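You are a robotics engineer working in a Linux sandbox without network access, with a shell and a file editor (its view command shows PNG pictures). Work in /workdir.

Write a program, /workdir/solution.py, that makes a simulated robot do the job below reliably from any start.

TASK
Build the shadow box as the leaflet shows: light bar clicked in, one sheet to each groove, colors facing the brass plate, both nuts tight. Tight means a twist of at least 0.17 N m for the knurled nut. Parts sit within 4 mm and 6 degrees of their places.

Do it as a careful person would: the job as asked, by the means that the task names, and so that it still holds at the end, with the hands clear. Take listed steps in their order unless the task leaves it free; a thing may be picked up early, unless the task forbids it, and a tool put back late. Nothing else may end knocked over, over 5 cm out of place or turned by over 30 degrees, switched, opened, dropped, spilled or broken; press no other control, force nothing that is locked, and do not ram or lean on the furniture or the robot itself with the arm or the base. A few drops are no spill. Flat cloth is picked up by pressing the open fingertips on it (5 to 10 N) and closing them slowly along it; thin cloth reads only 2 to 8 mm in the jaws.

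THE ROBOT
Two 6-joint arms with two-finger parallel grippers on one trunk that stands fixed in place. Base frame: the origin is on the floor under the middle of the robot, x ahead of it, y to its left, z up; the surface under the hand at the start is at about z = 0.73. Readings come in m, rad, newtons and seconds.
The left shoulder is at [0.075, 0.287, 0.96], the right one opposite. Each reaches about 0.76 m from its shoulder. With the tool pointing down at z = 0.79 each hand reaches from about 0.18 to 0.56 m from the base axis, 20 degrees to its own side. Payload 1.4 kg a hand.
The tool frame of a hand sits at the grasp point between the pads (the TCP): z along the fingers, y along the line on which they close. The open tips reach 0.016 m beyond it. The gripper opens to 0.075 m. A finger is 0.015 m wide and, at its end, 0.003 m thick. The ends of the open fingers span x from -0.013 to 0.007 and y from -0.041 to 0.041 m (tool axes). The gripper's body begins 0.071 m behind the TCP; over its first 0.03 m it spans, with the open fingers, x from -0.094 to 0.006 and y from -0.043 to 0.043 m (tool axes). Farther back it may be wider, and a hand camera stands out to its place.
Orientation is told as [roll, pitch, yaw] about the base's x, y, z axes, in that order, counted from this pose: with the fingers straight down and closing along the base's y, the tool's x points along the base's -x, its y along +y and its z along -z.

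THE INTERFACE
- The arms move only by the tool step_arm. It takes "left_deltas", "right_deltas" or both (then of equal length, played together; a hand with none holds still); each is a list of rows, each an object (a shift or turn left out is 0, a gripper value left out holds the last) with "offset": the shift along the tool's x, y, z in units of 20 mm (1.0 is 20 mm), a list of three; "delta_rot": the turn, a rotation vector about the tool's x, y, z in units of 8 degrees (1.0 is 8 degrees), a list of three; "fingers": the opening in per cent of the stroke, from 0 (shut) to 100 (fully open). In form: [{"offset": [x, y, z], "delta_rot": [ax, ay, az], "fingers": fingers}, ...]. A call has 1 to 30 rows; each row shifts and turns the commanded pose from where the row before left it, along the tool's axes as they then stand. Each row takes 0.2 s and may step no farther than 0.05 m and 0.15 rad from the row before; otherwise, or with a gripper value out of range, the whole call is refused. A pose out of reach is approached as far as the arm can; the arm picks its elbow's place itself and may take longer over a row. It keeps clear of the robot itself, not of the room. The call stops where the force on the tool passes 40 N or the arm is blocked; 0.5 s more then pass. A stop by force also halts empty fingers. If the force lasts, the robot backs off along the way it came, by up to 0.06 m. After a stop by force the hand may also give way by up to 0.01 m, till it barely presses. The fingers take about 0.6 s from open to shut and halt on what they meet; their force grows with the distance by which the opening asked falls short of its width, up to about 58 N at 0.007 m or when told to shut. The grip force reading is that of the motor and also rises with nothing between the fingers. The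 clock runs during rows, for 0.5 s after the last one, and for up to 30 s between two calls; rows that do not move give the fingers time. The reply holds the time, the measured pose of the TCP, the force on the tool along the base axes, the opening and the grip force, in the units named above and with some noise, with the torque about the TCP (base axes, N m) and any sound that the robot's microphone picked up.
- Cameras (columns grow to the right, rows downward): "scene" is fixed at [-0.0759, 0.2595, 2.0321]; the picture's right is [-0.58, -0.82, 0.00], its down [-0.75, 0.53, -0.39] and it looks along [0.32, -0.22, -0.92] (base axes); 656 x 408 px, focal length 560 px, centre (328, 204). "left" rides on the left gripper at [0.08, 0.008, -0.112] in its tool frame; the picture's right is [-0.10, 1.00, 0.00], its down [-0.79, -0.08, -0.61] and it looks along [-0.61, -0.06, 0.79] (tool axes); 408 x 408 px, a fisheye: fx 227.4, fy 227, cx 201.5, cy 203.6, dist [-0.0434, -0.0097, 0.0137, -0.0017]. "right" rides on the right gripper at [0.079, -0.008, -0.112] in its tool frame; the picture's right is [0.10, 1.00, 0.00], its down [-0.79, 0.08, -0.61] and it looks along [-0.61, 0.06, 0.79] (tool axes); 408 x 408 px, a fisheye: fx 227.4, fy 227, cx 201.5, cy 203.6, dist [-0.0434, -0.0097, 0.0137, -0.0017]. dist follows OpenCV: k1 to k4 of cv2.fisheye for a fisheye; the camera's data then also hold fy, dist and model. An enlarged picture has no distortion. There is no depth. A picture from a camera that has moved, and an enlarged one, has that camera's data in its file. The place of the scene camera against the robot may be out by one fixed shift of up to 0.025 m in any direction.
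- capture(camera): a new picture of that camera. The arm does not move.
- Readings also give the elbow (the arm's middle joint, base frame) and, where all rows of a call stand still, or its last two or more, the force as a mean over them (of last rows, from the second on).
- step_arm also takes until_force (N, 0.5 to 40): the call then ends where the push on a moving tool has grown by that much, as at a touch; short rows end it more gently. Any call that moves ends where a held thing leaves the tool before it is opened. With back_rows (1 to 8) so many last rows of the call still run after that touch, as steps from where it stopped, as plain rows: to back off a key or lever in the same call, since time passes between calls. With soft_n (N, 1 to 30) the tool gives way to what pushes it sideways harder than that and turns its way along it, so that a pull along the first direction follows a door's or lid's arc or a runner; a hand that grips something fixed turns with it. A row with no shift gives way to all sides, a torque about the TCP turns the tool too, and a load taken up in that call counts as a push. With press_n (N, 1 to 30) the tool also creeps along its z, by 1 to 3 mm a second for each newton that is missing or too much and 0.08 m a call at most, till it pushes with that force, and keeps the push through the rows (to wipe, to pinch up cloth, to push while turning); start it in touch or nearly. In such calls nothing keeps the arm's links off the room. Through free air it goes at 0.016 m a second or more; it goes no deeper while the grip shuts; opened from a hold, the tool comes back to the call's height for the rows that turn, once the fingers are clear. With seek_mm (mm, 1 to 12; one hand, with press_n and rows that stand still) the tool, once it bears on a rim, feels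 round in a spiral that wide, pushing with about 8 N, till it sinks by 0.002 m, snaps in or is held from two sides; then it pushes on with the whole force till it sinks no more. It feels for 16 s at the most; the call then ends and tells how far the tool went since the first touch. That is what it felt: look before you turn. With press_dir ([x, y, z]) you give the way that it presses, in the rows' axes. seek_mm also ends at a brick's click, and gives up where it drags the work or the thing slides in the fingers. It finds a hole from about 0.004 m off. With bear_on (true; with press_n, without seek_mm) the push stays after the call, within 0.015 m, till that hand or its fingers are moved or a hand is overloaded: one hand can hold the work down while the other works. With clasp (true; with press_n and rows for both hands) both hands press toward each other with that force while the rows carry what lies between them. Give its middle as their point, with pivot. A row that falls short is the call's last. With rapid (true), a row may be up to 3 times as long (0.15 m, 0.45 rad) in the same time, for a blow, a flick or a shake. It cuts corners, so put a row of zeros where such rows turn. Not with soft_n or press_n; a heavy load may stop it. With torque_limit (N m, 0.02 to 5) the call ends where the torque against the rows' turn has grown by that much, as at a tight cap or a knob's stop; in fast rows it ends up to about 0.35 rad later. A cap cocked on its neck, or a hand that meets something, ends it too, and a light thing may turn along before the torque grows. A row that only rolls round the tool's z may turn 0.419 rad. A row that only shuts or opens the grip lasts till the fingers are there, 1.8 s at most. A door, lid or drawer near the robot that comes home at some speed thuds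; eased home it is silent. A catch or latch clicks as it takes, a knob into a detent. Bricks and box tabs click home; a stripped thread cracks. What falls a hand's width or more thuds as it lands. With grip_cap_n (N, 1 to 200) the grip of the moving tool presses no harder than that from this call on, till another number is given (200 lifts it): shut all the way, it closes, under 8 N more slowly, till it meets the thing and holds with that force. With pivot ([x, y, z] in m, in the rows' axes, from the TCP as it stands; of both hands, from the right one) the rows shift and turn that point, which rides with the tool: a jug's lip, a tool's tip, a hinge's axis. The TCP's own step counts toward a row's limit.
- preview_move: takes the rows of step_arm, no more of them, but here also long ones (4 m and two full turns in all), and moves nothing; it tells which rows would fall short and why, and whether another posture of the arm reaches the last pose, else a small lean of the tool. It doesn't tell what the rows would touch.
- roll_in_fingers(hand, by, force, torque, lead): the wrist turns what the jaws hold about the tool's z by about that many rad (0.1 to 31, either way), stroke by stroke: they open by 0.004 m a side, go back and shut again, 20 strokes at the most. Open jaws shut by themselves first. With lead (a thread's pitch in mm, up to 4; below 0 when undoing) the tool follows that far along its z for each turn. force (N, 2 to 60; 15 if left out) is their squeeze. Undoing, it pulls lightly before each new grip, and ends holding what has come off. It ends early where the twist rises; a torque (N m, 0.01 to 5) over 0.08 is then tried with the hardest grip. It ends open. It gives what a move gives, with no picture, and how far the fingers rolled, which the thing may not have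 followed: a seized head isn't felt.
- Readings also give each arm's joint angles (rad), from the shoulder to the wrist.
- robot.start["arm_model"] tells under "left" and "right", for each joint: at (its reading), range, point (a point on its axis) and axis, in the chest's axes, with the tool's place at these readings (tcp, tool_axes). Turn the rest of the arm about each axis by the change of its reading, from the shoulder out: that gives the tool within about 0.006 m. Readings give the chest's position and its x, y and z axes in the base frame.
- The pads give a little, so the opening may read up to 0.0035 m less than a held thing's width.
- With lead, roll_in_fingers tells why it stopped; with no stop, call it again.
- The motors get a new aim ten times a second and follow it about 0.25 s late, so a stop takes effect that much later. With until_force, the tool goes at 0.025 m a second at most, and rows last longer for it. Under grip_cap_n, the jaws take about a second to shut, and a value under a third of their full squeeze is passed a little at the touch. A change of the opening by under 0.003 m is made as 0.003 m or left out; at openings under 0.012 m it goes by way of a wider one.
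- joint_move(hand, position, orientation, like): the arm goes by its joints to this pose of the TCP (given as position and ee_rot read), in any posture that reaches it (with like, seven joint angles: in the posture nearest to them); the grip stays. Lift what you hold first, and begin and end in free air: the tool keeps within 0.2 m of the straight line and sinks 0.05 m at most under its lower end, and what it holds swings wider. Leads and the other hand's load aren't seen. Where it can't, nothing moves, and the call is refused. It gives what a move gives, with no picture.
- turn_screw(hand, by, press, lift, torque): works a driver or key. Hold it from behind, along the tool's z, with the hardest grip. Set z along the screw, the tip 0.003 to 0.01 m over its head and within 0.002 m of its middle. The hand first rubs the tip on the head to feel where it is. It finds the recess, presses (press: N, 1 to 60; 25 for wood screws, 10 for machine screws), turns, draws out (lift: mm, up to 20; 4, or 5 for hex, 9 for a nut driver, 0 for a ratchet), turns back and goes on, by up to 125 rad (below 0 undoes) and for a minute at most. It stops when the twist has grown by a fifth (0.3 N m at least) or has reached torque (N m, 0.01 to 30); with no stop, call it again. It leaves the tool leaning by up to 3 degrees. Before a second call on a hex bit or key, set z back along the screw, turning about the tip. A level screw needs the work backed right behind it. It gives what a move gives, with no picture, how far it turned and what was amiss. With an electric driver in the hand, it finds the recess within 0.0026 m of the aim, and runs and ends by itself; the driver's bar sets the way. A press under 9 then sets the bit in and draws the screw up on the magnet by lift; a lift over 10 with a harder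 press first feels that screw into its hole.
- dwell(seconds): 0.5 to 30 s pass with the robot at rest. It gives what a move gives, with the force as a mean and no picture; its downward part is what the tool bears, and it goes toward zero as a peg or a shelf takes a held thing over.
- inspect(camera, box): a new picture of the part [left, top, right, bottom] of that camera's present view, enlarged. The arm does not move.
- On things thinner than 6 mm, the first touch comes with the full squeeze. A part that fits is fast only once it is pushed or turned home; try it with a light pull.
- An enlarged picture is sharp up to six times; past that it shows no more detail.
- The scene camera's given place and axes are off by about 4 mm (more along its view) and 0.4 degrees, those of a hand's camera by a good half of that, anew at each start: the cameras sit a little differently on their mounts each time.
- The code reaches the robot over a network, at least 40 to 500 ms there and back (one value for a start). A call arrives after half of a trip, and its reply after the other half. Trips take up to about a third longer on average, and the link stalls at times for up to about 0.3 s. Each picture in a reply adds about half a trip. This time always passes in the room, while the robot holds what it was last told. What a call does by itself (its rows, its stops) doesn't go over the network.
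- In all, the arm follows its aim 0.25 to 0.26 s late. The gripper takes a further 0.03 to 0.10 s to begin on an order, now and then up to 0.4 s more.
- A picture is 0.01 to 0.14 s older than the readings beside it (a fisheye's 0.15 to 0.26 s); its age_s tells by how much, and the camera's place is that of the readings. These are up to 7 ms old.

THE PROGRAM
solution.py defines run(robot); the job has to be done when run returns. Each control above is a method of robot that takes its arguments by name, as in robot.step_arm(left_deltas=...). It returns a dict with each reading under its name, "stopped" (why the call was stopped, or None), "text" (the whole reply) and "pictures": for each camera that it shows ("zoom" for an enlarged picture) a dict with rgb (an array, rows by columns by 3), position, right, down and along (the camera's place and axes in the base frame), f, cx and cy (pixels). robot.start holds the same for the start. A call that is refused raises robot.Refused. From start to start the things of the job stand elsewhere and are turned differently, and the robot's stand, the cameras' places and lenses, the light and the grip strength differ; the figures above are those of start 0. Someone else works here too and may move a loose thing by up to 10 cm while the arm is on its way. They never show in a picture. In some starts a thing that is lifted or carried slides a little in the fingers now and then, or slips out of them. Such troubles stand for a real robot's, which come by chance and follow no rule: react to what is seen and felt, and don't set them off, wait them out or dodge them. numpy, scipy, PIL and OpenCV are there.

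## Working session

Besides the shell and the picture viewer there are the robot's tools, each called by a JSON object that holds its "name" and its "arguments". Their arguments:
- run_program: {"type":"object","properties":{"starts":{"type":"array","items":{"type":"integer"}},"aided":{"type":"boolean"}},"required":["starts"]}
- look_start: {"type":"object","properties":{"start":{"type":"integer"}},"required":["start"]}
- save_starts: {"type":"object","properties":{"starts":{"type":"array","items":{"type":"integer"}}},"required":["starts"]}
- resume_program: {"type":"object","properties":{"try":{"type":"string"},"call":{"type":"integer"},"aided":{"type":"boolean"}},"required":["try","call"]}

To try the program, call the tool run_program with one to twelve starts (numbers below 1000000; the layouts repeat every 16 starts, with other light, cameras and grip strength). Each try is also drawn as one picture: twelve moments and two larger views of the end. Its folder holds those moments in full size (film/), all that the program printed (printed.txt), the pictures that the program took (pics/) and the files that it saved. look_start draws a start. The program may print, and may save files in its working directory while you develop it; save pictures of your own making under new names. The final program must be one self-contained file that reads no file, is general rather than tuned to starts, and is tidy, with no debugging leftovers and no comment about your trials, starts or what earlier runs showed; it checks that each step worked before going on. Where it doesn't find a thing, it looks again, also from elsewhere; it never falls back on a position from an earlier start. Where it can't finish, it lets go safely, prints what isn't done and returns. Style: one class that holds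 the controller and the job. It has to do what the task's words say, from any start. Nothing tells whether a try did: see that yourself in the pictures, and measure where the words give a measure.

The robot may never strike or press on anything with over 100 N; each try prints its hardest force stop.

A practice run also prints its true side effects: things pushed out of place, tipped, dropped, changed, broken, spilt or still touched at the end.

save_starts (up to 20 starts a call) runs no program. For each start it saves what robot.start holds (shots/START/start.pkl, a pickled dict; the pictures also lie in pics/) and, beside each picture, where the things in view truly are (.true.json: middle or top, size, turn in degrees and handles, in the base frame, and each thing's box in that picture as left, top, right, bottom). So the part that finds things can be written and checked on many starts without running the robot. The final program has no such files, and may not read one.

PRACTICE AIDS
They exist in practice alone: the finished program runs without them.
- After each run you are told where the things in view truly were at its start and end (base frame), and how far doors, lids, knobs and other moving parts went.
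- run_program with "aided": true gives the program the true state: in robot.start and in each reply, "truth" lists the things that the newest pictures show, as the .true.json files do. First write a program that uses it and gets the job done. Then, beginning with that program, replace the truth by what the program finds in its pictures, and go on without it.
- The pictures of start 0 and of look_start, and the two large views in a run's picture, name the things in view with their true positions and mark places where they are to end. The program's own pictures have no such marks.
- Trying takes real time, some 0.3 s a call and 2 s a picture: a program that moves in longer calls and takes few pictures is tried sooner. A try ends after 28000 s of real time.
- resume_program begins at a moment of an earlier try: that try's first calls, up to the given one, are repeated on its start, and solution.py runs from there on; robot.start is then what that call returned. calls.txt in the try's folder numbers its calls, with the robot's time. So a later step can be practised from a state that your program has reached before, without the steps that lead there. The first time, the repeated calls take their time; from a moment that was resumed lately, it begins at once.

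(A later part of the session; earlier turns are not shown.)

```bash
cd /workdir && cat src/b_shapes.py src/h_hold.py
```

```text
# ---------------------------------------------------------------- shapes (millimetres)

def solid(points, tone=0, edges=True):
    """A convex piece. Its tone tells if its outline is darker (-1) than what lies behind."""
    hull = ConvexHull(np.array(points, float) * MM, qhull_options="Qt")
    piece = SimpleNamespace(hulls=[hull], edges=[])
    for face, other in enumerate(hull.neighbors if edges else []):
        for k in np.flatnonzero(other > face):
            first, second = hull.equations[face, :3], hull.equations[other[k], :3]
            if first @ second < 0.9999:
                ends = hull.points[np.delete(hull.simplices[face], k)]
                piece.edges.append([*ends.ravel(), *first, *second, first @ second > 0.85, tone])
    return piece


def block(xs, ys, zs, **kind):
    return solid(list(product(xs, ys, zs)), **kind)


def ring(x, y, z, radius, count=24):
    angles = np.arange(count) * 2 * np.pi / count
    return [(x + radius * np.cos(a), y + radius * np.sin(a), z) for a in angles]


def rod(x, y, radius, low, high, count=24, **kind):
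    return solid(ring(x, y, low, radius, count) + ring(x, y, high, radius, count), **kind)


def lines(points, normal, closed=True):
    """Edges that lie in a face: the rim of a slot, the border of a print."""
    points = np.array(points, float) * MM
    pairs = list(zip(points, np.roll(points, -1, axis=0)))[:None if closed else -1]
    return SimpleNamespace(hulls=[], edges=[[*a, *b, *normal, *normal, False, 0] for a, b in pairs])


def rectangle(xs, ys, z):
    return lines([(xs[0], ys[0], z), (xs[1], ys[0], z), (xs[1], ys[1], z), (xs[0], ys[1], z)], Z)


def skin(hulls, spacing=9 * MM):
    """Points spread over the faces of convex pieces."""
    points = []
    for a, b, c in np.vstack([hull.points[hull.simplices] for hull in hulls]):
        count = int(1.5 * np.linalg.norm([b - a, c - b, a - c], axis=1).max() / spacing) + 1
        i, j = np.triu_indices(count + 1)
        points.append(a + np.outer(j, b - a) / count + np.outer(i, c - b) / count)
    points = np.vstack(points)
    spaced = points[np.unique(np.round(points / spacing), axis=0, return_index=True)[1]]
    return np.vstack([spaced] + [hull.points[hull.vertices] for hull in hulls])


def shape(*pieces, width=0, colour=None, fallen=()):
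    """Edges to be seen, planes that hide, boxes to keep clear of, and the ways it may rest."""
    hulls = [hull for piece in pieces for hull in piece.hulls]
    corners = np.vstack([hull.points[hull.vertices] for hull in hulls])
    along = Y if np.ptp(corners[:, 1]) > np.ptp(corners[:, 0]) + MM else X
    rests = [spin(along * angle * DEG) for angle in (0, *fallen)]
    rests = [frame(-carry(rest, corners.mean(0)) * (1, 1, 0) * (k > 0)
                   - Z * carry(rest, corners)[:, 2].min()) @ rest for k, rest in enumerate(rests)]
    return SimpleNamespace(edges=np.array([e for piece in pieces for e in piece.edges], float),
                           planes=[np.unique(hull.equations.round(7), axis=0) for hull in hulls],
                           boxes=np.array([(hull.min_bound, hull.max_bound) for hull in hulls]),
                           corners=corners, skin=skin(hulls), along=along, rests=rests,
                           width=width * MM, colour=colour)


def both(size):
    return -size, size


def plinth_shape():
    plate = [(x, -62.6, z) for x, z in ((-35, 6), (35, 6), (35, 20), (-35, 20))]
    pieces = [block(both(112), both(62), (0, 26), tone=-1),
              rectangle(both(60.4), (30.45, 39.55), 26), lines(plate, -Y)]
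    for s in both(1):
        rings = [ring(s * 99, 0, z, radius, 16) for z, radius in ((25, 3), (164.5, 3), (167, 1.5))]
        pieces += [rectangle((s * 71, s * 85.5), both(50.25), 26), solid(np.vstack(rings))]
    return shape(*pieces, width=22.5, colour=WALNUT)


def side_shape():
    body = block(both(7), both(50), (0, 132), tone=-1)
    body.edges = [e for e in body.edges if min(e[0], e[3]) < 0 or min(e[2], e[5]) < MM]
    teeth, grooves = [(7, -50, 132)], []
    for y in np.arange(-3, 4) * 14:
        teeth += [(7, y - 3.8, 132), (-1, y - 3.8, 132), (-1, y + 3.8, 132), (7, y + 3.8, 132)]
        wall = [(3.8, 132), (1.75, 123), (1.75, 17)]
        groove = [(7, y - w, z) for w, z in wall] + [(7, y + w, z) for w, z in wall[::-1]]
        grooves.append(lines(groove, X, closed=False))
    return shape(body, *grooves, lines(teeth + [(7, 50, 132)], Z, closed=False), width=14,
                 colour=WALNUT, fallen=both(30) + both(90))


def bar_shape():
    places = (np.arange(8) - 3.5) * LAMP_PITCH / MM
    lamps = [rectangle((x - 2.63, x + 2.63), both(2.63), 18.2) for x in places]
    return shape(block(both(60), both(4.3), (0, 18)), *lamps, width=8.6, colour=WHITE, fallen=[90])


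def lid_shape():
    holes = [lines(ring(x, 0, 12, 3.5, 12), Z) for x in both(99)]
    return shape(block(both(112), both(62), (0, 12), tone=-1), rod(0, 0, 11, 24, 36, edges=False),
                 *holes, width=22, colour=WALNUT)


def nut_shape():
    return shape(rod(0, 0, 11.2, 4, 14), rod(0, 0, 6.5, 0, 5, 12),
                 lines(ring(0, 0, 14, 3.3, 12), Z), width=22.4, colour=BRASS, fallen=[90])


def tray_shape(sheet_racks, side_racks=()):
    pieces = []
    for s in both(1):
        for inset in (0, 3.8):
            pieces += [lines([(s * (130 - inset), y, 12) for y in both(152)], Z, closed=False),
                       lines([(x, s * (160 - inset), 12) for x in both(122)], Z, closed=False)]
        pieces += [block((s * 130, s * 126), both(160), (0, 12), edges=False),
                   block(both(130), (s * 160, s * 156), (0, 12), edges=False)]
        for x, y in sheet_racks:
            pieces.append(block((x - 55, x + 55), (y + s * 1.8, y + s * 8.2), (5, 24)))
        for x, y in side_racks:
            pieces.append(block((x + s * 8, x + s * 14.3), (y - 35, y + 35), (5, 21)))
    return shape(block(both(126), both(156), (0, 5), edges=False), *pieces, width=3.8)


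@lru_cache(maxsize=None)
def hand_shape(gap):
    """Fingers, rails, motor and camera in the tool frame, for an opening in millimetres."""
    pieces = [block((-95, 8), both(44), (-95, -62), edges=False),
              rod(-44, 0, 30, -200, -93, 8, edges=False),
              block((-14, 72), both(13), (-127, -116), edges=False)]
    sections = [(16, -4.5, 3), (-10, -30, 8), (-32, -52, 19), (-53, -97, 31), (-68, -97, 31)]
    for s, pair in product(both(1), zip(sections, sections[1:])):
        pieces.append(solid([(x, s * (gap / 2 + y), z) for z, back, thick in pair
                             for x in (back, 7) for y in (0, thick)], edges=False))
    for s, ends in product(both(1), FINGER_OUTLINE):
        pieces.append(lines([(x, s * (gap / 2 + y), z) for x, y, z in ends], X, closed=False))
    return shape(*pieces, block((72, 104), both(20), (-137, -105), edges=False))


def edge_pinches(half, highest, yaw=0):
    """Grasps of a plate by its faces, along its foot and its upright edges."""
    spots = [(s * (half - 12), z, 90 * s) for s in both(1) for z in np.linspace(12, highest, 4)]
    spots += [(x, 12, 180) for x in (12 - half, 0, half - 12)]
    return [spot(yaw=yaw) @ spot(x * MM, 0, z * MM) @ spin(Y * (angle + skew) * DEG)
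            @ pinch(0 * Z, way)
            for x, z, angle in spots for skew in (-50, -25, 0, 25, 50) for way in (0, np.pi)]


def room_between(first, second, pose):
    """The least gap between two shapes, the second at a pose in the frame of the first."""
    return min((carry(motion, form.skin) @ planes[:, :3].T + planes[:, 3]).max(1).min()
               for form, other, motion in ((second, first, pose), (first, second, inverse(pose)))
               for planes in other.planes)


FINGER_OUTLINE = [((7, 1, 15.1), (7, 2.6, 15.1)), ((7, 3.35, 12), (7, 6, -3)),
                  ((-4.1, 0, 16), (-19.9, 0, -3))]
LAMP_PITCH = 14.3 * MM
WALNUT, BRASS, WHITE, PAPER = (108, 79, 65), (220, 190, 80), (300, 295, 270), (200, 195, 185)
PAPER_RACKS = [(-38, y) for y in (-124, -62, 0, 62, 124)]
SIDE_RACKS = [(95, -75), (95, 75)]
WOOD_RACKS = [(0, 78), (0, 128)]
PLINTH, SIDE, BAR, LID, NUT = plinth_shape(), side_shape(), bar_shape(), lid_shape(), nut_shape()
SHEET = shape(block(both(76.4), both(1.2), (0, 112)), width=2.4, fallen=(90, 80, 65, 40))
# A sheet stands only where it was put, but it may fall flat across the racks.
SHEET.rests[0] = lifted(SHEET.rests[1], 19 * MM)
SHEET_BORDER = MM * np.array([(x, -1.2, z) for x in range(-70, 71, 10) for z in range(67, 108, 10)
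                              if abs(x) == 70 or z == 107])
# The sheets with their colours, in the order of their grooves from the back.
SHEETS = {"back board": (190, 160, 55), "moon": (105, 135, 165), "fir": (75, 118, 85),
          "squirrel": (115, 60, 55), "cat": (172, 105, 60), "rabbit": (45, 45, 45),
          "front pane": PAPER}
TRAYS = {"left": "paper tray", "right": "wood tray"}
RACKED = {"left": list(SHEETS)[1:-1], "right": ["back board", "front pane"]}
NUTS = {"left": "left nut", "right": "right nut"}
BASES = ["paper tray", "wood tray", "plinth"]
LOOSE = {"lid": LID, "light bar": BAR, "right nut": NUT, "left nut": NUT}
PAPER_TRAY, WOOD_TRAY = tray_shape(PAPER_RACKS, SIDE_RACKS), tray_shape(WOOD_RACKS)
TABLE, TRAY_FLOOR, LID_TOP, SHELF_FRONT = 0.73, 5 * MM, 152 * MM, 0.16
# The shelf that the arms stand on, and their shoulders.
TRUNK = shape(block((-300, SHELF_FRONT / MM), both(440), (790, 875)),
              *[rod(60, y, 55, 875, 1000, 8) for y in both(300)])
# Boxes to keep clear of: the robot's chest, and with it the table, the shelf and the robot's back.
CHEST = [(-0.3, -0.12, 0), (0.07, 0.12, 2)]
FURNITURE = [CHEST, [(-1, -2, 0), (2, 2, TABLE)], TRUNK.boxes[0], [(-0.3, -0.2, 0), (0.02, 0.2, 2)]]
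# The leaning leaflet as a flight of steps, measured from midway between the trays.
LEAFLET = np.array([[(0.225 + 0.035 * k, -0.33, 0), (0.5, 0.3, 0.8 + 0.067 * k)] for k in range(4)])

    # ------------------------------------------------------------ taking hold

    def holds(self, hand, name):
        """Tells if the fingers' gap is the part's width; a fallen plate may be held aslant."""
        form = self.parts[name].form
        closing = self.where(hand)[:3, 1] @ self.where(name)[:3, :3]
        width = np.ptp(form.corners[:, 2]) if abs(closing[2]) > 0.9 else form.width
        slant = 8 * MM * (name in self.toppled - LOOSE.keys())
        return max(width - 3.5 * MM, 0.6 * MM) < self.arms[hand].gap < width + slant + 2 * MM

    def take_hold(self, hand, name, grasp, gap, way=Z, start=0.035):
        """Brings the open fingers round a part, looking at it on the way, and shuts them."""
        way = self.where(name)[:3, :3] @ way
        strays = [(name, spread(k, k, k, 0.7 * k, 0.7 * k, 0.7 * k)) for k in (6, 10, 14)
                  if name in self.strayed | self.toppled]
        self.grip(hand, gap)
        self.travel(hand, frame(start * way) @ self.where(name) @ grasp)
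        heights = [start, *np.arange(0.022, start, 0.03)[::-1], 0]
        for leg in zip(heights, heights[1:]):
            doubt = 4 if leg[1] else 1
            self.loosen(name, spread(doubt, doubt, doubt / 4, yaw=doubt / 2))
            if not self.look(hand, name, strays=strays):
                raise Setback(f"the {name} is not where it was", name)
            self.glide(hand, *[frame(height * way) @ self.where(name) @ grasp for height in leg],
                       pace=0.008)
        self.grip(hand, 0)
        if not self.holds(hand, name):
            self.grip(hand, gap)
            raise Setback(f"the fingers have missed the {name}", name)

    def take_over(self, hand, name, grasp):
        """Enters a part as held: the pads have centred and squared it."""
        if self.parts[name].parent not in HANDS:
            self.parts[name].origin = self.where(name)
        askew = twist_of(inverse(self.where(hand)) @ self.where(name) @ grasp)
        self.put(name, nudge(askew * (1, 0, 1, 0, 1, 0)) @ inverse(grasp), spread(), hand)
        self.loosen(name, spread(1, 0.3, 1, 0.5, 1.5, 1))
        self.unlearn(hand, WEIGHT, 0.0, 1.0)
        self.relax(hand)

    def attach(self, name, parent, doubt):
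        self.put(name, inverse(self.where(parent)) @ self.where(name), doubt, parent)

    def relax(self, hand):
        """Takes the strain out of an arm that has been held back."""
        self.play(hand, [self.arms[hand].joints])

    def rise(self, hand, height, least=0.025):
        """Goes up as far as the arm reaches, and takes a load out from under the robot's shelf."""
        outward = [SHELF_FRONT + 0.035 - self.outline(name)[:, 0].min() for name in self.load(hand)]
        poses = [spot(max([0, *outward]), 0, h) @ self.where(hand)
                 for h in np.arange(height, least, -0.01)]
        self.glide(hand, self.first_reached(hand, poses, 0.04))

    def draw_out(self, hand, name, gap):
        """Sets a sheet upright and takes it off its rack, in which it binds while it leans."""
        pose = self.where(name)
        upright = spot(*pose[:3, 3], heading(pose)) @ inverse(self.parts[name].pose)
        self.glide(hand, upright, lifted(upright, 0.035), pace=6 * MM, free=False)
        if np.linalg.norm((self.where(hand) - lifted(upright, 0.035))[:3, 3]) > 10 * MM:
            self.glide(hand, upright, pace=4 * MM, free=False)
            self.attach(name, None, spread())
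            self.grip(hand, gap)
            raise Setback(f"the {name} binds in its rack", name, self.parts[name].berths[0][1])

    def take(self, name, hand, plans, gap, height, makeshift=()):
        """Picks a part up, with the given hand if it may; returns the hand and the part's place.

        For either hand, plans lists the (cost, grasp, place) to choose from.
        """
        self.begin(name)
        if name in self.toppled:
            self.set_right(name, plans, gap, height, makeshift)
        part, here, plinth = self.parts[name], self.where(name), self.where("plinth")
        held = part.parent in HANDS
        hand = part.parent if held else hand if part.parent == "plinth" else self.nearer_hand(name)
        self.park(OTHER[hand])
        plans = plans(hand)
        if held:
            plans = [(cost + 5 * np.linalg.norm(twist_of(part.pose @ grasp)[3:]),
                      inverse(part.pose), place) for cost, grasp, place in plans]
        starts = [] if held else [lifted(here, rise * MM) for rise in (0, 4, 35)]
        options = []
        for cost, grasp, place in plans:
            end = plinth @ place
            options.append((cost - 0.1 * here[:3, 0] @ end[:3, 0],
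                            [pose @ grasp for pose in (*starts, end, lifted(end, height))]))
        _, grasp, place = plans[self.best_pose(hand, options, gap - 6 * MM, [name])[0]]
        if not held:
            self.take_hold(hand, name, grasp, gap)
            self.take_over(hand, name, grasp)
            if name in SHEETS:
                self.draw_out(hand, name, gap)
                self.rise(hand, height - 0.035, least=0)
            elif height:
                self.rise(hand, height)
        return hand, place

    # ------------------------------------------------------------ righting what has toppled

    def set_right(self, name, plans, gap, height, makeshift):
        """Gets a toppled part into a proper grasp, if need be by way of a makeshift one."""
        self.park_both()
        plinth, proper = self.where("plinth"), {hand: [] for hand in HANDS}
        for hand in HANDS:
            for cost, grasp, place in plans(hand):
                option = cost, [lifted(plinth @ place, h) @ grasp for h in (0, height)]
                _, cost = self.best_pose(hand, [option], gap - 6 * MM, [name])
                proper[hand].append((cost, grasp))
        if self.parts[name].parent not in HANDS:
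            opening = 18 * MM if name in SHEETS else max(gap + 4 * MM, 28 * MM)
            self.take_up(name, proper, makeshift, opening)
        if name in self.toppled:
            self.pass_on(name, proper, gap)

    def take_up(self, name, proper, makeshift, gap):
        """Picks a toppled part up with whichever hand and grasp get round it."""
        self.find_front(self.nearer_hand(name), name)
        self.park_both()
        here, choices = self.where(name), []
        jaws = TIP - 2 * MM * Z + np.outer(np.linspace(-0.5, 0.5, 7) * gap, Y)
        for hand in HANDS:
            plans = [(cost + abs(lean) / 20, grasp, grasp @ swivel(0.75 * TIP, X * lean * DEG))
                     for cost, grasp in proper[hand] + [(1.5, grasp) for grasp in makeshift]
                     for lean in ([0] if name in LOOSE else range(-40, 41, 10))]
            pinched = self.taken(np.array([carry(here @ plan[2], jaws) for plan in plans]), name)
            options = [(cost + 10 * other.any(), [here @ pose, here @ pose @ spot(z=-0.035)])
                       for (cost, _, pose), other in zip(plans, pinched)]
            number, cost = self.best_pose(hand, options, gap - 4 * MM, [name])
            choices.append((cost, hand, *plans[number][1:]))
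        cost, hand, grasp, pose = min(choices, key=lambda choice: choice[0])
        if cost > 20:
            raise Setback(f"the fingers do not get round the {name}", name)
        self.take_hold(hand, name, pose, gap, -pose[:3, 2])
        self.take_over(hand, name, grasp)
        if any(grasp is other for _, other in proper[hand]):
            self.toppled.remove(name)
        self.rise(hand, 0.1)

    def meet(self, giver, name, grasp):
        """Holds a part out so that the other hand has room to take it by a grasp."""
        taker, hold, options = OTHER[giver], self.parts[name].pose, []
        centre = carry(hold, self.parts[name].form.corners.mean(0))
        for axes in Rotation.random(7000, self.rng).as_matrix():
            tool = frame((0.38, 0, 1.02), axes) @ frame(-centre)
            other = tool @ hold @ grasp
            inward = HANDS[giver] * (tool - other)[1, 2] + (tool + other)[2, 2]
            if inward < 0:
                postures = [self.joints_for(taker, other @ spot(z=z)) for z in (0, -0.075)]
                arms = (arm_points(giver, self.joints_for(giver, tool)),
                        *[arm_points(taker, joints) for joints in postures])
                wrists = np.vstack([links[-1] for links in arms[:2]])
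                shortfalls = (0.17 - cdist(*arms[:2]).min(), 0.18 - wrists[:, 0].min(),
                              0.06 - outside(np.vstack(arms), *np.array(CHEST)).min())
                crowding = np.exp(max(shortfalls) / 0.015)
                options.append((inward / 2 + 3 * strain(postures) + crowding,
                                [tool, tool @ spot(z=-0.04)]))
        self.park(taker)
        self.travel(giver, options[self.best_pose(giver, options)[0]][1][0])

    def pass_on(self, name, proper, gap):
        """Hands a part over to the other hand, which takes it by one of its proper grasps."""
        def hindrance(option):
            poses = [part.pose @ option[1] @ spot(z=z) for z in (0, -0.04, -0.075)]
            room = min(room_between(*hands, pose) for pose in poses)
            eye = carry(poses[-1], self.arms[taker].mount[:3, 3])
            hidden = screened(hands[0], carry(part.pose, part.form.skin), eye).mean()
            return option[0] + np.exp(1 - room / (5 * MM)) + 3 * hidden

        part = self.parts[name]
        giver, taker = part.parent, OTHER[part.parent]
        hands = self.things()[giver], hand_shape(round(gap / MM))
        grasp = min(proper[taker], key=hindrance)[1]
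        self.meet(giver, name, grasp)
        self.take_hold(taker, name, grasp, gap, start=0.075)
        self.take_over(taker, name, grasp)
        self.toppled.remove(name)
        self.grip(giver, self.arms[giver].gap + 0.014)
        self.glide(giver, self.where(giver) @ spot(z=-0.04))
        self.park_both()

    # ------------------------------------------------------------ sliding things over the table

    def haul(self, hand, poses):
        """Moves against friction in short legs, each led by the level force that the last took."""
        arm, last = self.arms[hand], self.where(hand)
        for pose in [*poses, poses[-1]]:
            count = int(np.linalg.norm((pose - last)[:3, 3]) / 0.022) + 1
            for k in range(count):
                give = (screws(hand, arm.joints) / STIFFNESS).T
                load = np.linalg.lstsq(give, arm.wish - arm.joints, rcond=1e-3)[0]
                lead = (give @ (load * (1, 1, 0, 1, 1, 1))).clip(-0.15, 0.15)
                goal = self.joints_for(hand, lifted(between(last, pose, (k + 1) / count), MM))
                self.play(hand, np.linspace(arm.wish, goal + 0.8 * lead, 4)[1:], free=False)
            last = pose

    def drag(self, hand, name, grasp, poses):
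        """Pinches a wall of a thing and slides the thing through these poses."""
        gap = self.parts[name].form.width + 5.5 * MM
        self.take_hold(hand, name, grasp, gap)
        self.attach(name, hand, spread(1, 1, 1, 1, 1, 1))
        try:
            self.haul(hand, [pose @ grasp for pose in poses])
        finally:
            pose = self.where(name)
            self.put(name, spot(*pose[:2, 3], TABLE, heading(pose)), spread(5, 5, yaw=4))
            self.relax(hand)
            self.grip(hand, gap)
        self.rise(hand, 0.035)
        if not self.look(hand, name):
            raise Setback(f"the {name} has not come along", name)

    def face_plinth(self):
        """Turns the plinth's brass plate to the robot, where both hands reach all of it."""
        x, y, _ = self.middle
        goal = spot(max(0.28, x - 0.135), y - np.clip(y, -0.02, 0.02), TABLE, -np.pi / 2)
        for _ in range(5):
            self.find_plinth()
            pose = self.where("plinth")
            angle = wrap(heading(goal) - heading(pose))
            if abs(angle) < 6 * DEG and np.linalg.norm((pose - goal)[:3, 3]) < 0.015:
                return
            ways, plans = [], []
            for side, midway, share in product(both(1), (0.33, 0.36, 0.39, 0.42), (1, 0.5)):
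                grasp = pinch((-20 * side, 50.8, 20.7), np.pi / 2 * (1 - side))
                poses = [spot(max(midway, x - 0.12), y, TABLE, heading(pose) + share * angle * k)
                         for k in np.linspace(0, 1, 9)] + [goal] * (share == 1)
                ways.append((1 - share + abs(midway - pose[0, 3]), grasp, poses))
            starts = [lifted(pose, 0.025), pose]
            options = [(cost, [lifted(stage @ grasp, 0.01) for stage in starts + poses])
                       for cost, grasp, poses in ways]
            for hand in HANDS:
                number, cost = self.best_pose(hand, options, 0.028, ["plinth"])
                plans.append((cost, hand, *ways[number][1:]))
            _, hand, grasp, poses = min(plans, key=lambda plan: plan[0])
            self.park(OTHER[hand])
            self.drag(hand, "plinth", grasp, poses)
        raise Setback("the plinth does not turn", "plinth")

    def slide_tray(self, hand, distance):
        """Slides a hand's tray away from the robot by its rim, or toward it."""
        def cost(grasp):
            pushing = (start @ grasp - start)[0, 3] * distance < 0
            rooms = [room_between(self.parts[other].form, hand_shape(9),
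                                  inverse(self.parts[other].pose) @ grasp)
                     for other in self.load(name) if other in SHEETS]
            return abs(grasp[0, 3]) * 10 + 0.3 * pushing + 1e4 * (min(rooms, default=1) < 2 * MM)

        name = TRAYS[hand]
        self.begin(name, hand)
        start = self.where(name)
        goal = spot(distance) @ start
        grasps = [pinch((x, y, 5.5), yaw) for x in (0, -30, 30, -56, 56, -90, 90)
                  for y in both(158.1) for yaw in (0, np.pi)]
        poses = [lifted(start, 0.035), start, between(start, goal, 0.5), goal]
        options = [(cost(grasp), [pose @ grasp for pose in poses]) for grasp in grasps]
        grasp = grasps[self.best_pose(hand, options, 9 * MM, [name])[0]]
        try:
            self.drag(hand, name, grasp, [goal])
        finally:
            self.slid[hand] += (self.where(name) - start)[0, 3]

    def fetch_tray(self, hand, nearest):
        """Brings a tray to where its hand reaches the racks."""
        x = self.where(TRAYS[hand])[0, 3]
        if not nearest - 0.012 < x < 0.425:
            self.slide_tray(hand, np.clip(x, nearest, 0.41) - x)

    def return_trays(self):
        for hand in HANDS:
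            while abs(self.slid[hand]) > 0.03:
                self.slide_tray(hand, -self.slid[hand])
        self.park_both()
```

```bash
cd /workdir && cat src/i_seat.py src/j_steps.py src/k_main.py
```

```text
    # ------------------------------------------------------------ setting in

    def foot(self, name):
        corners = self.parts[name].form.corners
        return corners[corners[:, 2] < MM]

    def off_place(self, name, place):
        """How far a part's foot is beside and above its place on the plinth."""
        foot = self.foot(name)
        shifts = carry(inverse(self.where("plinth") @ place) @ self.where(name), foot) - foot
        return np.linalg.norm(shifts[:, :2], axis=1).max(), shifts[:, 2].mean()

    def over(self, name, place, height=0.0):
        """The tool's pose that holds a part over its place on the plinth."""
        return lifted(self.where("plinth") @ place, height) @ inverse(self.parts[name].pose)

    def sight(self, name, stray, views=2):
        """Measures a part against the plinth; of two cameras, the first has the better view."""
        self.loosen("plinth", spread(1, 1, yaw=0.5))
        middle = carry(self.where(name), self.foot(name)).mean(0)
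        about = np.vstack([self.outline(name), middle + 0.06 * np.vstack([COMPASS, Z, -Z])])
        strays, seen = [(name, stray), ("plinth", spread(6, 6, yaw=3))], 0
        for camera in self.cameras * 2:
            if seen < min(views, len(self.cameras)):
                seen += self.look(camera, name, *self.woodwork("plinth", name), about=about,
                                  strays=strays * (camera == self.cameras[0]))
        if not seen:
            raise Setback(f"the {name} is not seen over its place", name, "plinth")

    def sight_load(self, name):
        if not self.holds(self.parts[name].parent, name):
            raise Setback(f"the {name} has slipped from the fingers", name)
        self.loosen(name, spread(0.5, 0.2, 0.5, 0.4, 0.7, 0.3))
        self.sight(name, spread(7, 0.2, 5, 0.5, 4, 3))

    def post_cameras(self, hand, name, place, yaws):
        """Lets the other hand watch a part's foot at a place, if it can face one of the yaws."""
        foot = carry(self.where("plinth") @ place, self.foot(name))
        spots = np.vstack(np.linspace(foot, foot.mean(0), 4)[:3])
        watching = len(yaws) and self.watch(OTHER[hand], spots, yaws)
        self.cameras = [OTHER[hand], hand] if watching else [hand]

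    def bring(self, hand, name, place, rim, yaws=()):
        """Carries a part over its place, and measures it there."""
        self.parts[name].berths.append((place, "plinth"))
        poses = [self.over(name, place, rim + height * MM) for height in (35, 30, 25, 20, 15)]
        self.travel(hand, self.first_reached(hand, poses, 0.06))
        self.post_cameras(hand, name, lifted(place, rim + 8 * MM), yaws)
        self.sight_load(name)

    def dab(self, hand, name, place, rim, toe):
        """Tries a part on an opening; a toe goes in first and is drawn to its end of the slot."""
        def tipped(angle, inset, depth):
            tilt = frame(toe - inset * MM * unit(toe)) @ spin(np.cross(Z, unit(toe)) * angle * DEG)
            return lifted(place, rim - depth * MM) @ tilt @ frame(-toe)

        self.glide(hand, self.over(name, tipped(2, 1.5, -3)))
        if self.off_place(name, tipped(2, 1.5, -3))[0] < 1.8 * MM:
            moves = (2, 1.5, 3), (2, -1.5, 3.5), (1, -1.5, 4), (0, 0, 7)
            self.glide(hand, *[self.over(name, tipped(*move)) for move in moves], pace=2 * MM,
                       free=False)
        beside, above = self.off_place(name, place)
        return beside < 8 * MM and above < max(rim - 4.5 * MM, 2.5 * MM)

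    def sink(self, hand, name, place, height):
        """Lowers a part to a height over its place, and tells if it has got there."""
        self.glide(hand, self.over(name, place, height), pace=6 * MM, free=False)
        return self.off_place(name, place)[1] < height + 5 * MM

    def enter(self, hand, name, place, rim, toe=0 * Z, stages=()):
        """Works a part into an opening, whose rim it meets at this height, and down by stages."""
        for attempt in range(24):
            if attempt % 3 == 0:
                self.glide(hand, self.over(name, place, rim + 8 * MM))
                self.sight_load(name)
            if self.dab(hand, name, place, rim, toe * (-1) ** (attempt // 6)):
                if all(self.sink(hand, name, place, height * MM) for height in stages):
                    return
        raise Setback(f"the {name} does not go in")

    def press(self, hand, name, place, force):
        """Pushes a part down on its place and returns how high above it the part stays."""
        self.sink(hand, name, place, 0)
        self.play(hand, [self.arms[hand].wish] * 3, free=False, push=-force * Z)
        return self.off_place(name, place)[1]

    def stir(self, hand, name, place):
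        """Lowers a part, and leads it round ever more widely while it is caught on a ledge."""
        home = self.over(name, place, -1.5 * MM)
        for radius in (0, 3, 6, 9, 12):
            circle = [spot(x * MM, y * MM) @ home for x, y, _ in ring(0, 0, 0, radius, 8) if radius]
            self.glide(hand, *circle, home, pace=6 * MM, free=False)
            if self.off_place(name, place)[1] < 2.5 * MM:
                break

    def confirm(self, name, place, aside, height):
        beside, above = self.off_place(name, place)
        if beside > aside or above > height:
            raise Setback(f"the {name} is not in its place")

    def let_go(self, hand, name, place, gap, doubt):
        self.relax(hand)
        self.put(name, place, doubt, "plinth")
        self.grip(hand, gap)
        self.unlearn(hand, WEIGHT, 0.0, 0.3)
        self.rise(hand, 0.04)

    def see_home(self, hand, name, place, doubt):
        """Sees that a part that has left a hand stands in its place."""
        self.sight(name, spread(3, 3, 5, 1, 2, 1), views=1)
        self.confirm(name, place, 4 * MM, 2.5 * MM)
        self.put(name, place, doubt, "plinth")
        self.stand_back(OTHER[hand])

    def leave(self, hand, name, place, gap, doubt):
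        self.let_go(hand, name, place, gap, doubt)
        self.see_home(hand, name, place, doubt)

    def set_down(self, hand, name, place, gap):
        """Stands a part where the other hand reaches it."""
        self.bring(hand, name, place, 0)
        self.glide(hand, self.over(name, place, 5 * MM))
        self.glide(hand, self.over(name, place, -4 * MM), pace=2 * MM, free=False)
        self.let_go(hand, name, place, gap, spread(2, 2, yaw=2))
        self.park(hand)

    # ------------------------------------------------------------ the leaflet's steps

    def fit_bar(self):
        def plans(_):
            return [(tilt / 50 + abs(x) / 500, pinch((x, 0, 9), yaw, tilt * DEG),
                     spot(0, 35 * MM, 22 * MM, way)) for x, yaw, tilt, way
                    in product((-20, 0, 20), (0, np.pi), (0, 10, 20), (0, np.pi))]

        name = "light bar"
        self.begin(name)
        if self.parts[name].parent == "wood tray":
            self.fetch_tray("right", 0)
        lying = [spin(-X * np.pi / 2) @ pinch((x, -9, -2.8), yaw, tilt * DEG)
                 for tilt in (0, 10) for x in both(35) for yaw in (0, np.pi)]
        hand, place = self.take(name, "right", plans, 22 * MM, 0.04, lying)
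        self.bring(hand, name, place, 4.5 * MM, fan(45, 30) * HANDS[hand])
        self.clicked = False
        self.enter(hand, name, place, 4.5 * MM)
        for force in (8, 14, 20, 26, 32):
            self.press(hand, name, place, force)
            if self.clicked:
                self.let_go(hand, name, place, 14 * MM, spread(0.3, 0.3, 1))
                return self.stand_back(OTHER[hand])
        self.let_go(hand, name, lifted(place, 2 * MM), 14 * MM, spread(0.5, 0.5, 1))
        raise Setback("the light bar has not clicked")

    def take_to(self, hand, name, plans, gap, height, makeshift):
        """Gets a part into one given hand; the other may have to stand it on the box first."""
        first, place = self.take(name, hand, plans, gap, height, makeshift)
        if first == hand:
            return place
        self.set_down(first, name, place, gap)
        return self.take(name, hand, plans, gap, height)[1]

    def fit_side(self, hand):
        def plans(taker):
            slot = spot(-78.25 * MM * side, 0, 8 * MM, np.pi / 2 * (1 - side))
            halts = [spot(x * MM * side, y * MM, 26 * MM, side * np.pi / 2)
                     for x, y in ((0, 0), (0, -30), (15, -40))]
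            return [(abs(tilt) / 40 + k / 10,
                     pinch((0, 21 * HANDS[taker], 110), 90 * DEG * HANDS[taker], tilt * DEG), place)
                    for tilt in (-10, 0, 10, 20, 30)
                    for k, place in enumerate([slot] if taker == hand else halts)]

        name, side = hand + " side", HANDS[hand]
        place = self.take_to(hand, name, plans, 26 * MM, 0.05, edge_pinches(50, 107, np.pi / 2))
        self.bring(hand, name, place, 18 * MM, fan(60, 60) * side)
        self.enter(hand, name, place, 18 * MM, -50 * MM * side * Y, [4])
        for force in (4, 10, 20):
            if self.press(hand, name, place, force) < 1.5 * MM:
                break
        self.sight_load(name)
        self.confirm(name, place, 10 * MM, 8 * MM)
        self.leave(hand, name, place, 21 * MM, spread(0.3, 0.3, 0.3, 0.1, 0.12, 0.2))

    def sort_trays(self):
        for hand, nearest in (("left", 0.345), ("right", 0)):
            self.begin(TRAYS[hand], hand)
            self.fetch_tray(hand, nearest)
            self.sort_sheets(hand)

    def fit_sheet(self, name):
        """A sheet that has slipped into its groove is left there if it is seen to be home."""
        def plans(taker):
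            yaw = np.pi / 2 * (1 - HANDS[taker])
            return [(abs(x) / 500 + tilt / 200, pinch((x, 0, 100), yaw, tilt * DEG), place)
                    for x in (-30, -15, 0, 15, 30) for tilt in range(0, 41, 5)]

        place = spot(0, (3 - list(SHEETS).index(name)) * 14 * MM, 26 * MM)
        yaws, doubt = np.r_[fan(35, 30), fan(130, 15)], spread(2, 0.5, 0.5, 0.3, 0.3, 0.3)
        self.begin(name)
        grooved = self.parts[name].parent == "plinth"
        if grooved:
            with suppress(Setback):
                self.park("left")
                self.post_cameras("left", name, lifted(place, 122 * MM), yaws)
                return self.see_home("left", name, place, doubt)
        gap = 9 * MM if grooved else 20 * MM
        hand, _ = self.take(name, "left", plans, gap, 0.122, edge_pinches(76.4, 100))
        self.bring(hand, name, place, 114 * MM, yaws * HANDS[hand])
        self.enter(hand, name, place, 114 * MM, stages=[98, 75, 1])
        self.sight_load(name)
        self.confirm(name, place, 10 * MM, 8 * MM)
        self.leave(hand, name, place, 7 * MM, doubt)

    def fit_lid(self):
        """A lid that is on the rods already is not lifted again, as it would jam on them."""
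        def plans(_):
            standing = np.pi * round(heading(self.parts[name].pose) / np.pi)
            return [(abs(yaw % 180 - 90) / -300 + tilt / 30,
                     pinch((0, 0, 21), yaw * DEG, tilt * DEG), spot(z=140 * MM, yaw=way))
                    for yaw in range(0, 360, 15) for tilt in (0, 10)
                    for way in ([standing] if threaded else (0, np.pi))]

        name, threaded = "lid", self.parts["lid"].parent == "plinth"
        hand, place = self.take(name, "right", plans, 36 * MM, 0 if threaded else 0.05)
        if threaded:
            self.post_cameras(hand, name, place, fan(60, 60) * HANDS[hand])
        else:
            self.bring(hand, name, place, 27 * MM, fan(60, 60) * HANDS[hand])
            self.enter(hand, name, place, 27 * MM, stages=[12])
        self.stir(hand, name, place)
        self.leave(hand, name, place, 34 * MM, spread(0.5, 0.5, 0.3, 0.2, 0.2, 0.3))

    def start_nut(self, hand):
        """Slips a nut over a rod, down to where the thread begins."""
        def plans(taker):
            here = heading(self.where(name))
            skew = here - heading(self.where("plinth"))
            targets = [(-99, 0)] if taker == hand else [(-35, -35), (0, -42)]
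            lasts = (-45, -30, -60) if taker == hand else (60, 45, 75, 90)
            return [(0.1 * k + tilt / 20,
                     pinch((0, 0, 3 + tilt / 10), first * DEG - here, tilt * DEG),
                     spot(x * MM * side, y * MM, LID_TOP, (last * side - first) * DEG + skew))
                    for first in range(-90, 91, 15) for tilt in (0, 25)
                    for k, last in enumerate(lasts) for x, y in targets]

        name, side = NUTS[hand], HANDS[hand]
        rolled = [spot(z=7.5 * MM, yaw=a * DEG) @ spin(X * np.pi / 2) @ pinch(0 * Z, yaw * DEG)
                  for a in range(0, 360, 15) for yaw in range(0, 360, 90)]
        place = self.take_to(hand, name, plans, 35 * MM, 0.04, rolled)
        self.bring(hand, name, place, 15 * MM)
        self.enter(hand, name, place, 15 * MM)
        if self.press(hand, name, place, 0) < 2.5 * MM:
            self.parts[name].pose = self.parts[name].pose @ spot(z=14 * MM) @ spin(X * np.pi)
            self.toppled.add(name)
            raise Setback(f"the {name} passes the thread, so it is upside down")
        self.relax(hand)
        self.put(name, lifted(place, 6 * MM), spread(0.3, 0.3, 0.6), "plinth")
        self.grip(hand, 38 * MM)

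    def round_nut(self, name, yaw):
        return frame(self.where(name)[:3, 3]) @ pinch((0, 0, 4), yaw)

    def facing(self, hand):
        """The hand's turn about the upright, counted so that it does not jump within its range."""
        middle = -HANDS[hand] * 45 * DEG
        return middle + wrap(heading(self.where(hand) @ frame(rotation=DOWN)) - middle)

    def sweep(self, hand, name):
        """The hand's turns, clockwise, for the longest stroke that it can make on a nut."""
        yaws = np.arange(105, -106, -7.5) * DEG - HANDS[hand] * 45 * DEG
        fine = [self.reaches(hand, self.round_nut(name, yaw), 0.06) for yaw in yaws]
        return max(np.split(yaws, np.flatnonzero(np.diff(fine)) + 1)[not fine[0]::2], key=len)

    def wind_back(self, hand, name, yaw):
        """Turns the open hand round a nut for a new stroke; returns its height over the lid."""
        now = self.facing(hand)
        turns = np.linspace(now, yaw, int(abs(yaw - now) / 0.135) + 2)[1:]
        self.glide(hand, *[self.round_nut(name, a) for a in turns], pace=0.05)
        self.sight_nut(hand, name)
        self.glide(hand, self.round_nut(name, yaw))
        return self.parts[name].pose[2, 3] - LID_TOP

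    def sight_nut(self, hand, name):
        """Measures a nut on its rod, if it can be against the box."""
        self.loosen("plinth", spread(1.5, 1.5, yaw=1))
        self.loosen(name, spread(z=0.25))
        picture = self.photo(hand, carry(self.where(name), 5 * NUT.corners))
        if not any(self.see(picture, name, *others, strays=[("plinth", spread(6, 6, yaw=3))])
                   for others in (self.woodwork("plinth"), [])):
            raise Setback(f"the {name} is not seen on its rod", "plinth")

    def twist(self, hand, name):
        """Turns a nut on in small steps, and tells if it takes the twist that is asked for."""
        proofs = 0
        for yaw in self.facing(hand) - np.arange(1, 26) * 3 * DEG:
            pose = self.round_nut(name, yaw)
            if proofs == 3 or not self.reaches(hand, pose, 0.02):
                break
            self.glide(hand, pose, pace=0.05, free=False, push=-BEARING * Z)
            proofs += self.reply[hand + "_torque"][2] > TIGHT + WRIST_FRICTION
        return proofs >= 2

    def stroke(self, hand, name, yaws, seating):
        """Turns a nut on; returns the angle and whether it is tight.

        While the nut seats, the hand bears down on it, which keeps the box from turning along.
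        """
        self.grip(hand, 0)
        start, tight = self.facing(hand), False
        if self.holds(hand, name):
            try:
                self.play(hand, [self.arms[hand].wish] * 3, free=False, push=-BEARING * Z * seating)
                self.glide(hand, *[self.round_nut(name, yaw) for yaw in yaws], pace=0.05,
                           free=False, push=self.arms[hand].push, torque_limit=1.5 * TIGHT)
            except Setback:
                tight = seating and self.holds(hand, name) and self.twist(hand, name)
        angle = start - self.facing(hand)
        self.relax(hand)
        self.grip(hand, 38 * MM)
        self.parts[name].pose = lifted(self.parts[name].pose, -angle / (2 * np.pi) * PITCH)
        return angle, tight

    def screw(self, hand, slack=-np.inf):
        """Turns a nut till it is tight or stands a given slack over the lid; returns the angle."""
        name, total = NUTS[hand], 0
        self.begin(name, hand)
        yaws = self.sweep(hand, name)
        if np.linalg.norm((self.where(hand) - self.round_nut(name, 0))[:3, 3]) > 8 * MM:
            self.grip(hand, 38 * MM)
            self.travel(hand, lifted(self.round_nut(name, yaws[0]), 0.025))
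            self.sight_nut(hand, name)
        for _ in range(int(70 / (yaws[0] - yaws[-1]))):
            height = self.wind_back(hand, name, yaws[0])
            done = height < slack
            if not done:
                angle, done = self.stroke(hand, name, yaws, height < 3 * MM)
                total += angle
            if done:
                self.rise(hand, 0.03)
                return total
        raise Setback(f"the {name} does not come tight")

    def tighten_nuts(self):
        """Goes from nut to nut, as one may ease the other, till one is found tight as it stands."""
        for count, hand in enumerate([*HANDS] * 4):
            if self.screw(hand) < 65 * DEG and count >= 2:
                return
        raise Setback("the nuts do not stay tight")

    # ------------------------------------------------------------ the whole job

    def steps(self):
        return [("find the parts", self.survey),
                ("turn the plinth", self.face_plinth),
                ("click in the light bar", self.fit_bar),
                ("set in the right side", partial(self.fit_side, "right")),
                ("set in the left side", partial(self.fit_side, "left")),
                ("tell the sheets apart", self.sort_trays),
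                *[(f"slide in the {name}", partial(self.fit_sheet, name)) for name in SHEETS],
                ("put on the lid", self.fit_lid),
                ("start the right nut", partial(self.start_nut, "right")),
                ("run down the right nut", partial(self.screw, "right", 2 * MM)),
                ("start the left nut", partial(self.start_nut, "left")),
                ("tighten the nuts", self.tighten_nuts),
                ("put the trays back", self.return_trays)]

    def recover(self, lost):
        """Draws the hands clear after a setback, and notes what has to be looked for again."""
        for hand in HANDS:
            self.relax(hand)
            for name in self.load(hand):
                if not self.holds(hand, name):
                    self.attach(name, None, spread())
                    lost += (name,)
            with suppress(Setback):
                self.come_clear(hand)
        for name in lost:
            parent = self.parts[name].parent
            if parent in BASES:
                self.missing.add(parent)
            if parent is None or (parent in BASES and "plinth" not in lost
                                  and name in (*LOOSE, *SHEETS, *self.strayed)):
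                self.missing.add(name)
            if name not in BASES:
                self.strayed.add(name)

    def attempt(self, step):
        """Tries a step a few times, and tells if it has worked.

        A setback may have shifted the trays, so they are looked for again before the next step.
        """
        lost = None
        for count in range(5):
            try:
                if count:
                    self.recover(lost)
                step()
                self.missing.update(TRAYS.values() if count else ())
                return True
            except Setback as setback:
                print(f"Setback: {setback}.")
                lost = setback.lost
        return False

    def give_up(self, hand):
        """Sets a load down where it was taken from, and moves the hand out of the way."""
        for name in self.load(hand):
            origin = self.parts[name].origin @ inverse(self.parts[name].pose)
            with suppress(Setback):
                self.travel(hand, lifted(origin, 0.04))
                self.glide(hand, origin, pace=4 * MM, free=False)
            self.attach(name, None, spread())
        self.grip(hand, self.arms[hand].gap + 0.012)
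        self.stand_back(hand)

    def run(self):
        steps = self.steps()
        while steps and self.attempt(steps[0][1]):
            steps.pop(0)
        if steps:
            for hand in HANDS:
                self.give_up(hand)
            print("Not done: " + ", ".join(title for title, _ in steps) + ".")
        else:
            print("The shadow box is built.")


def run(robot):
    ShadowBoxJob(robot).run()
```

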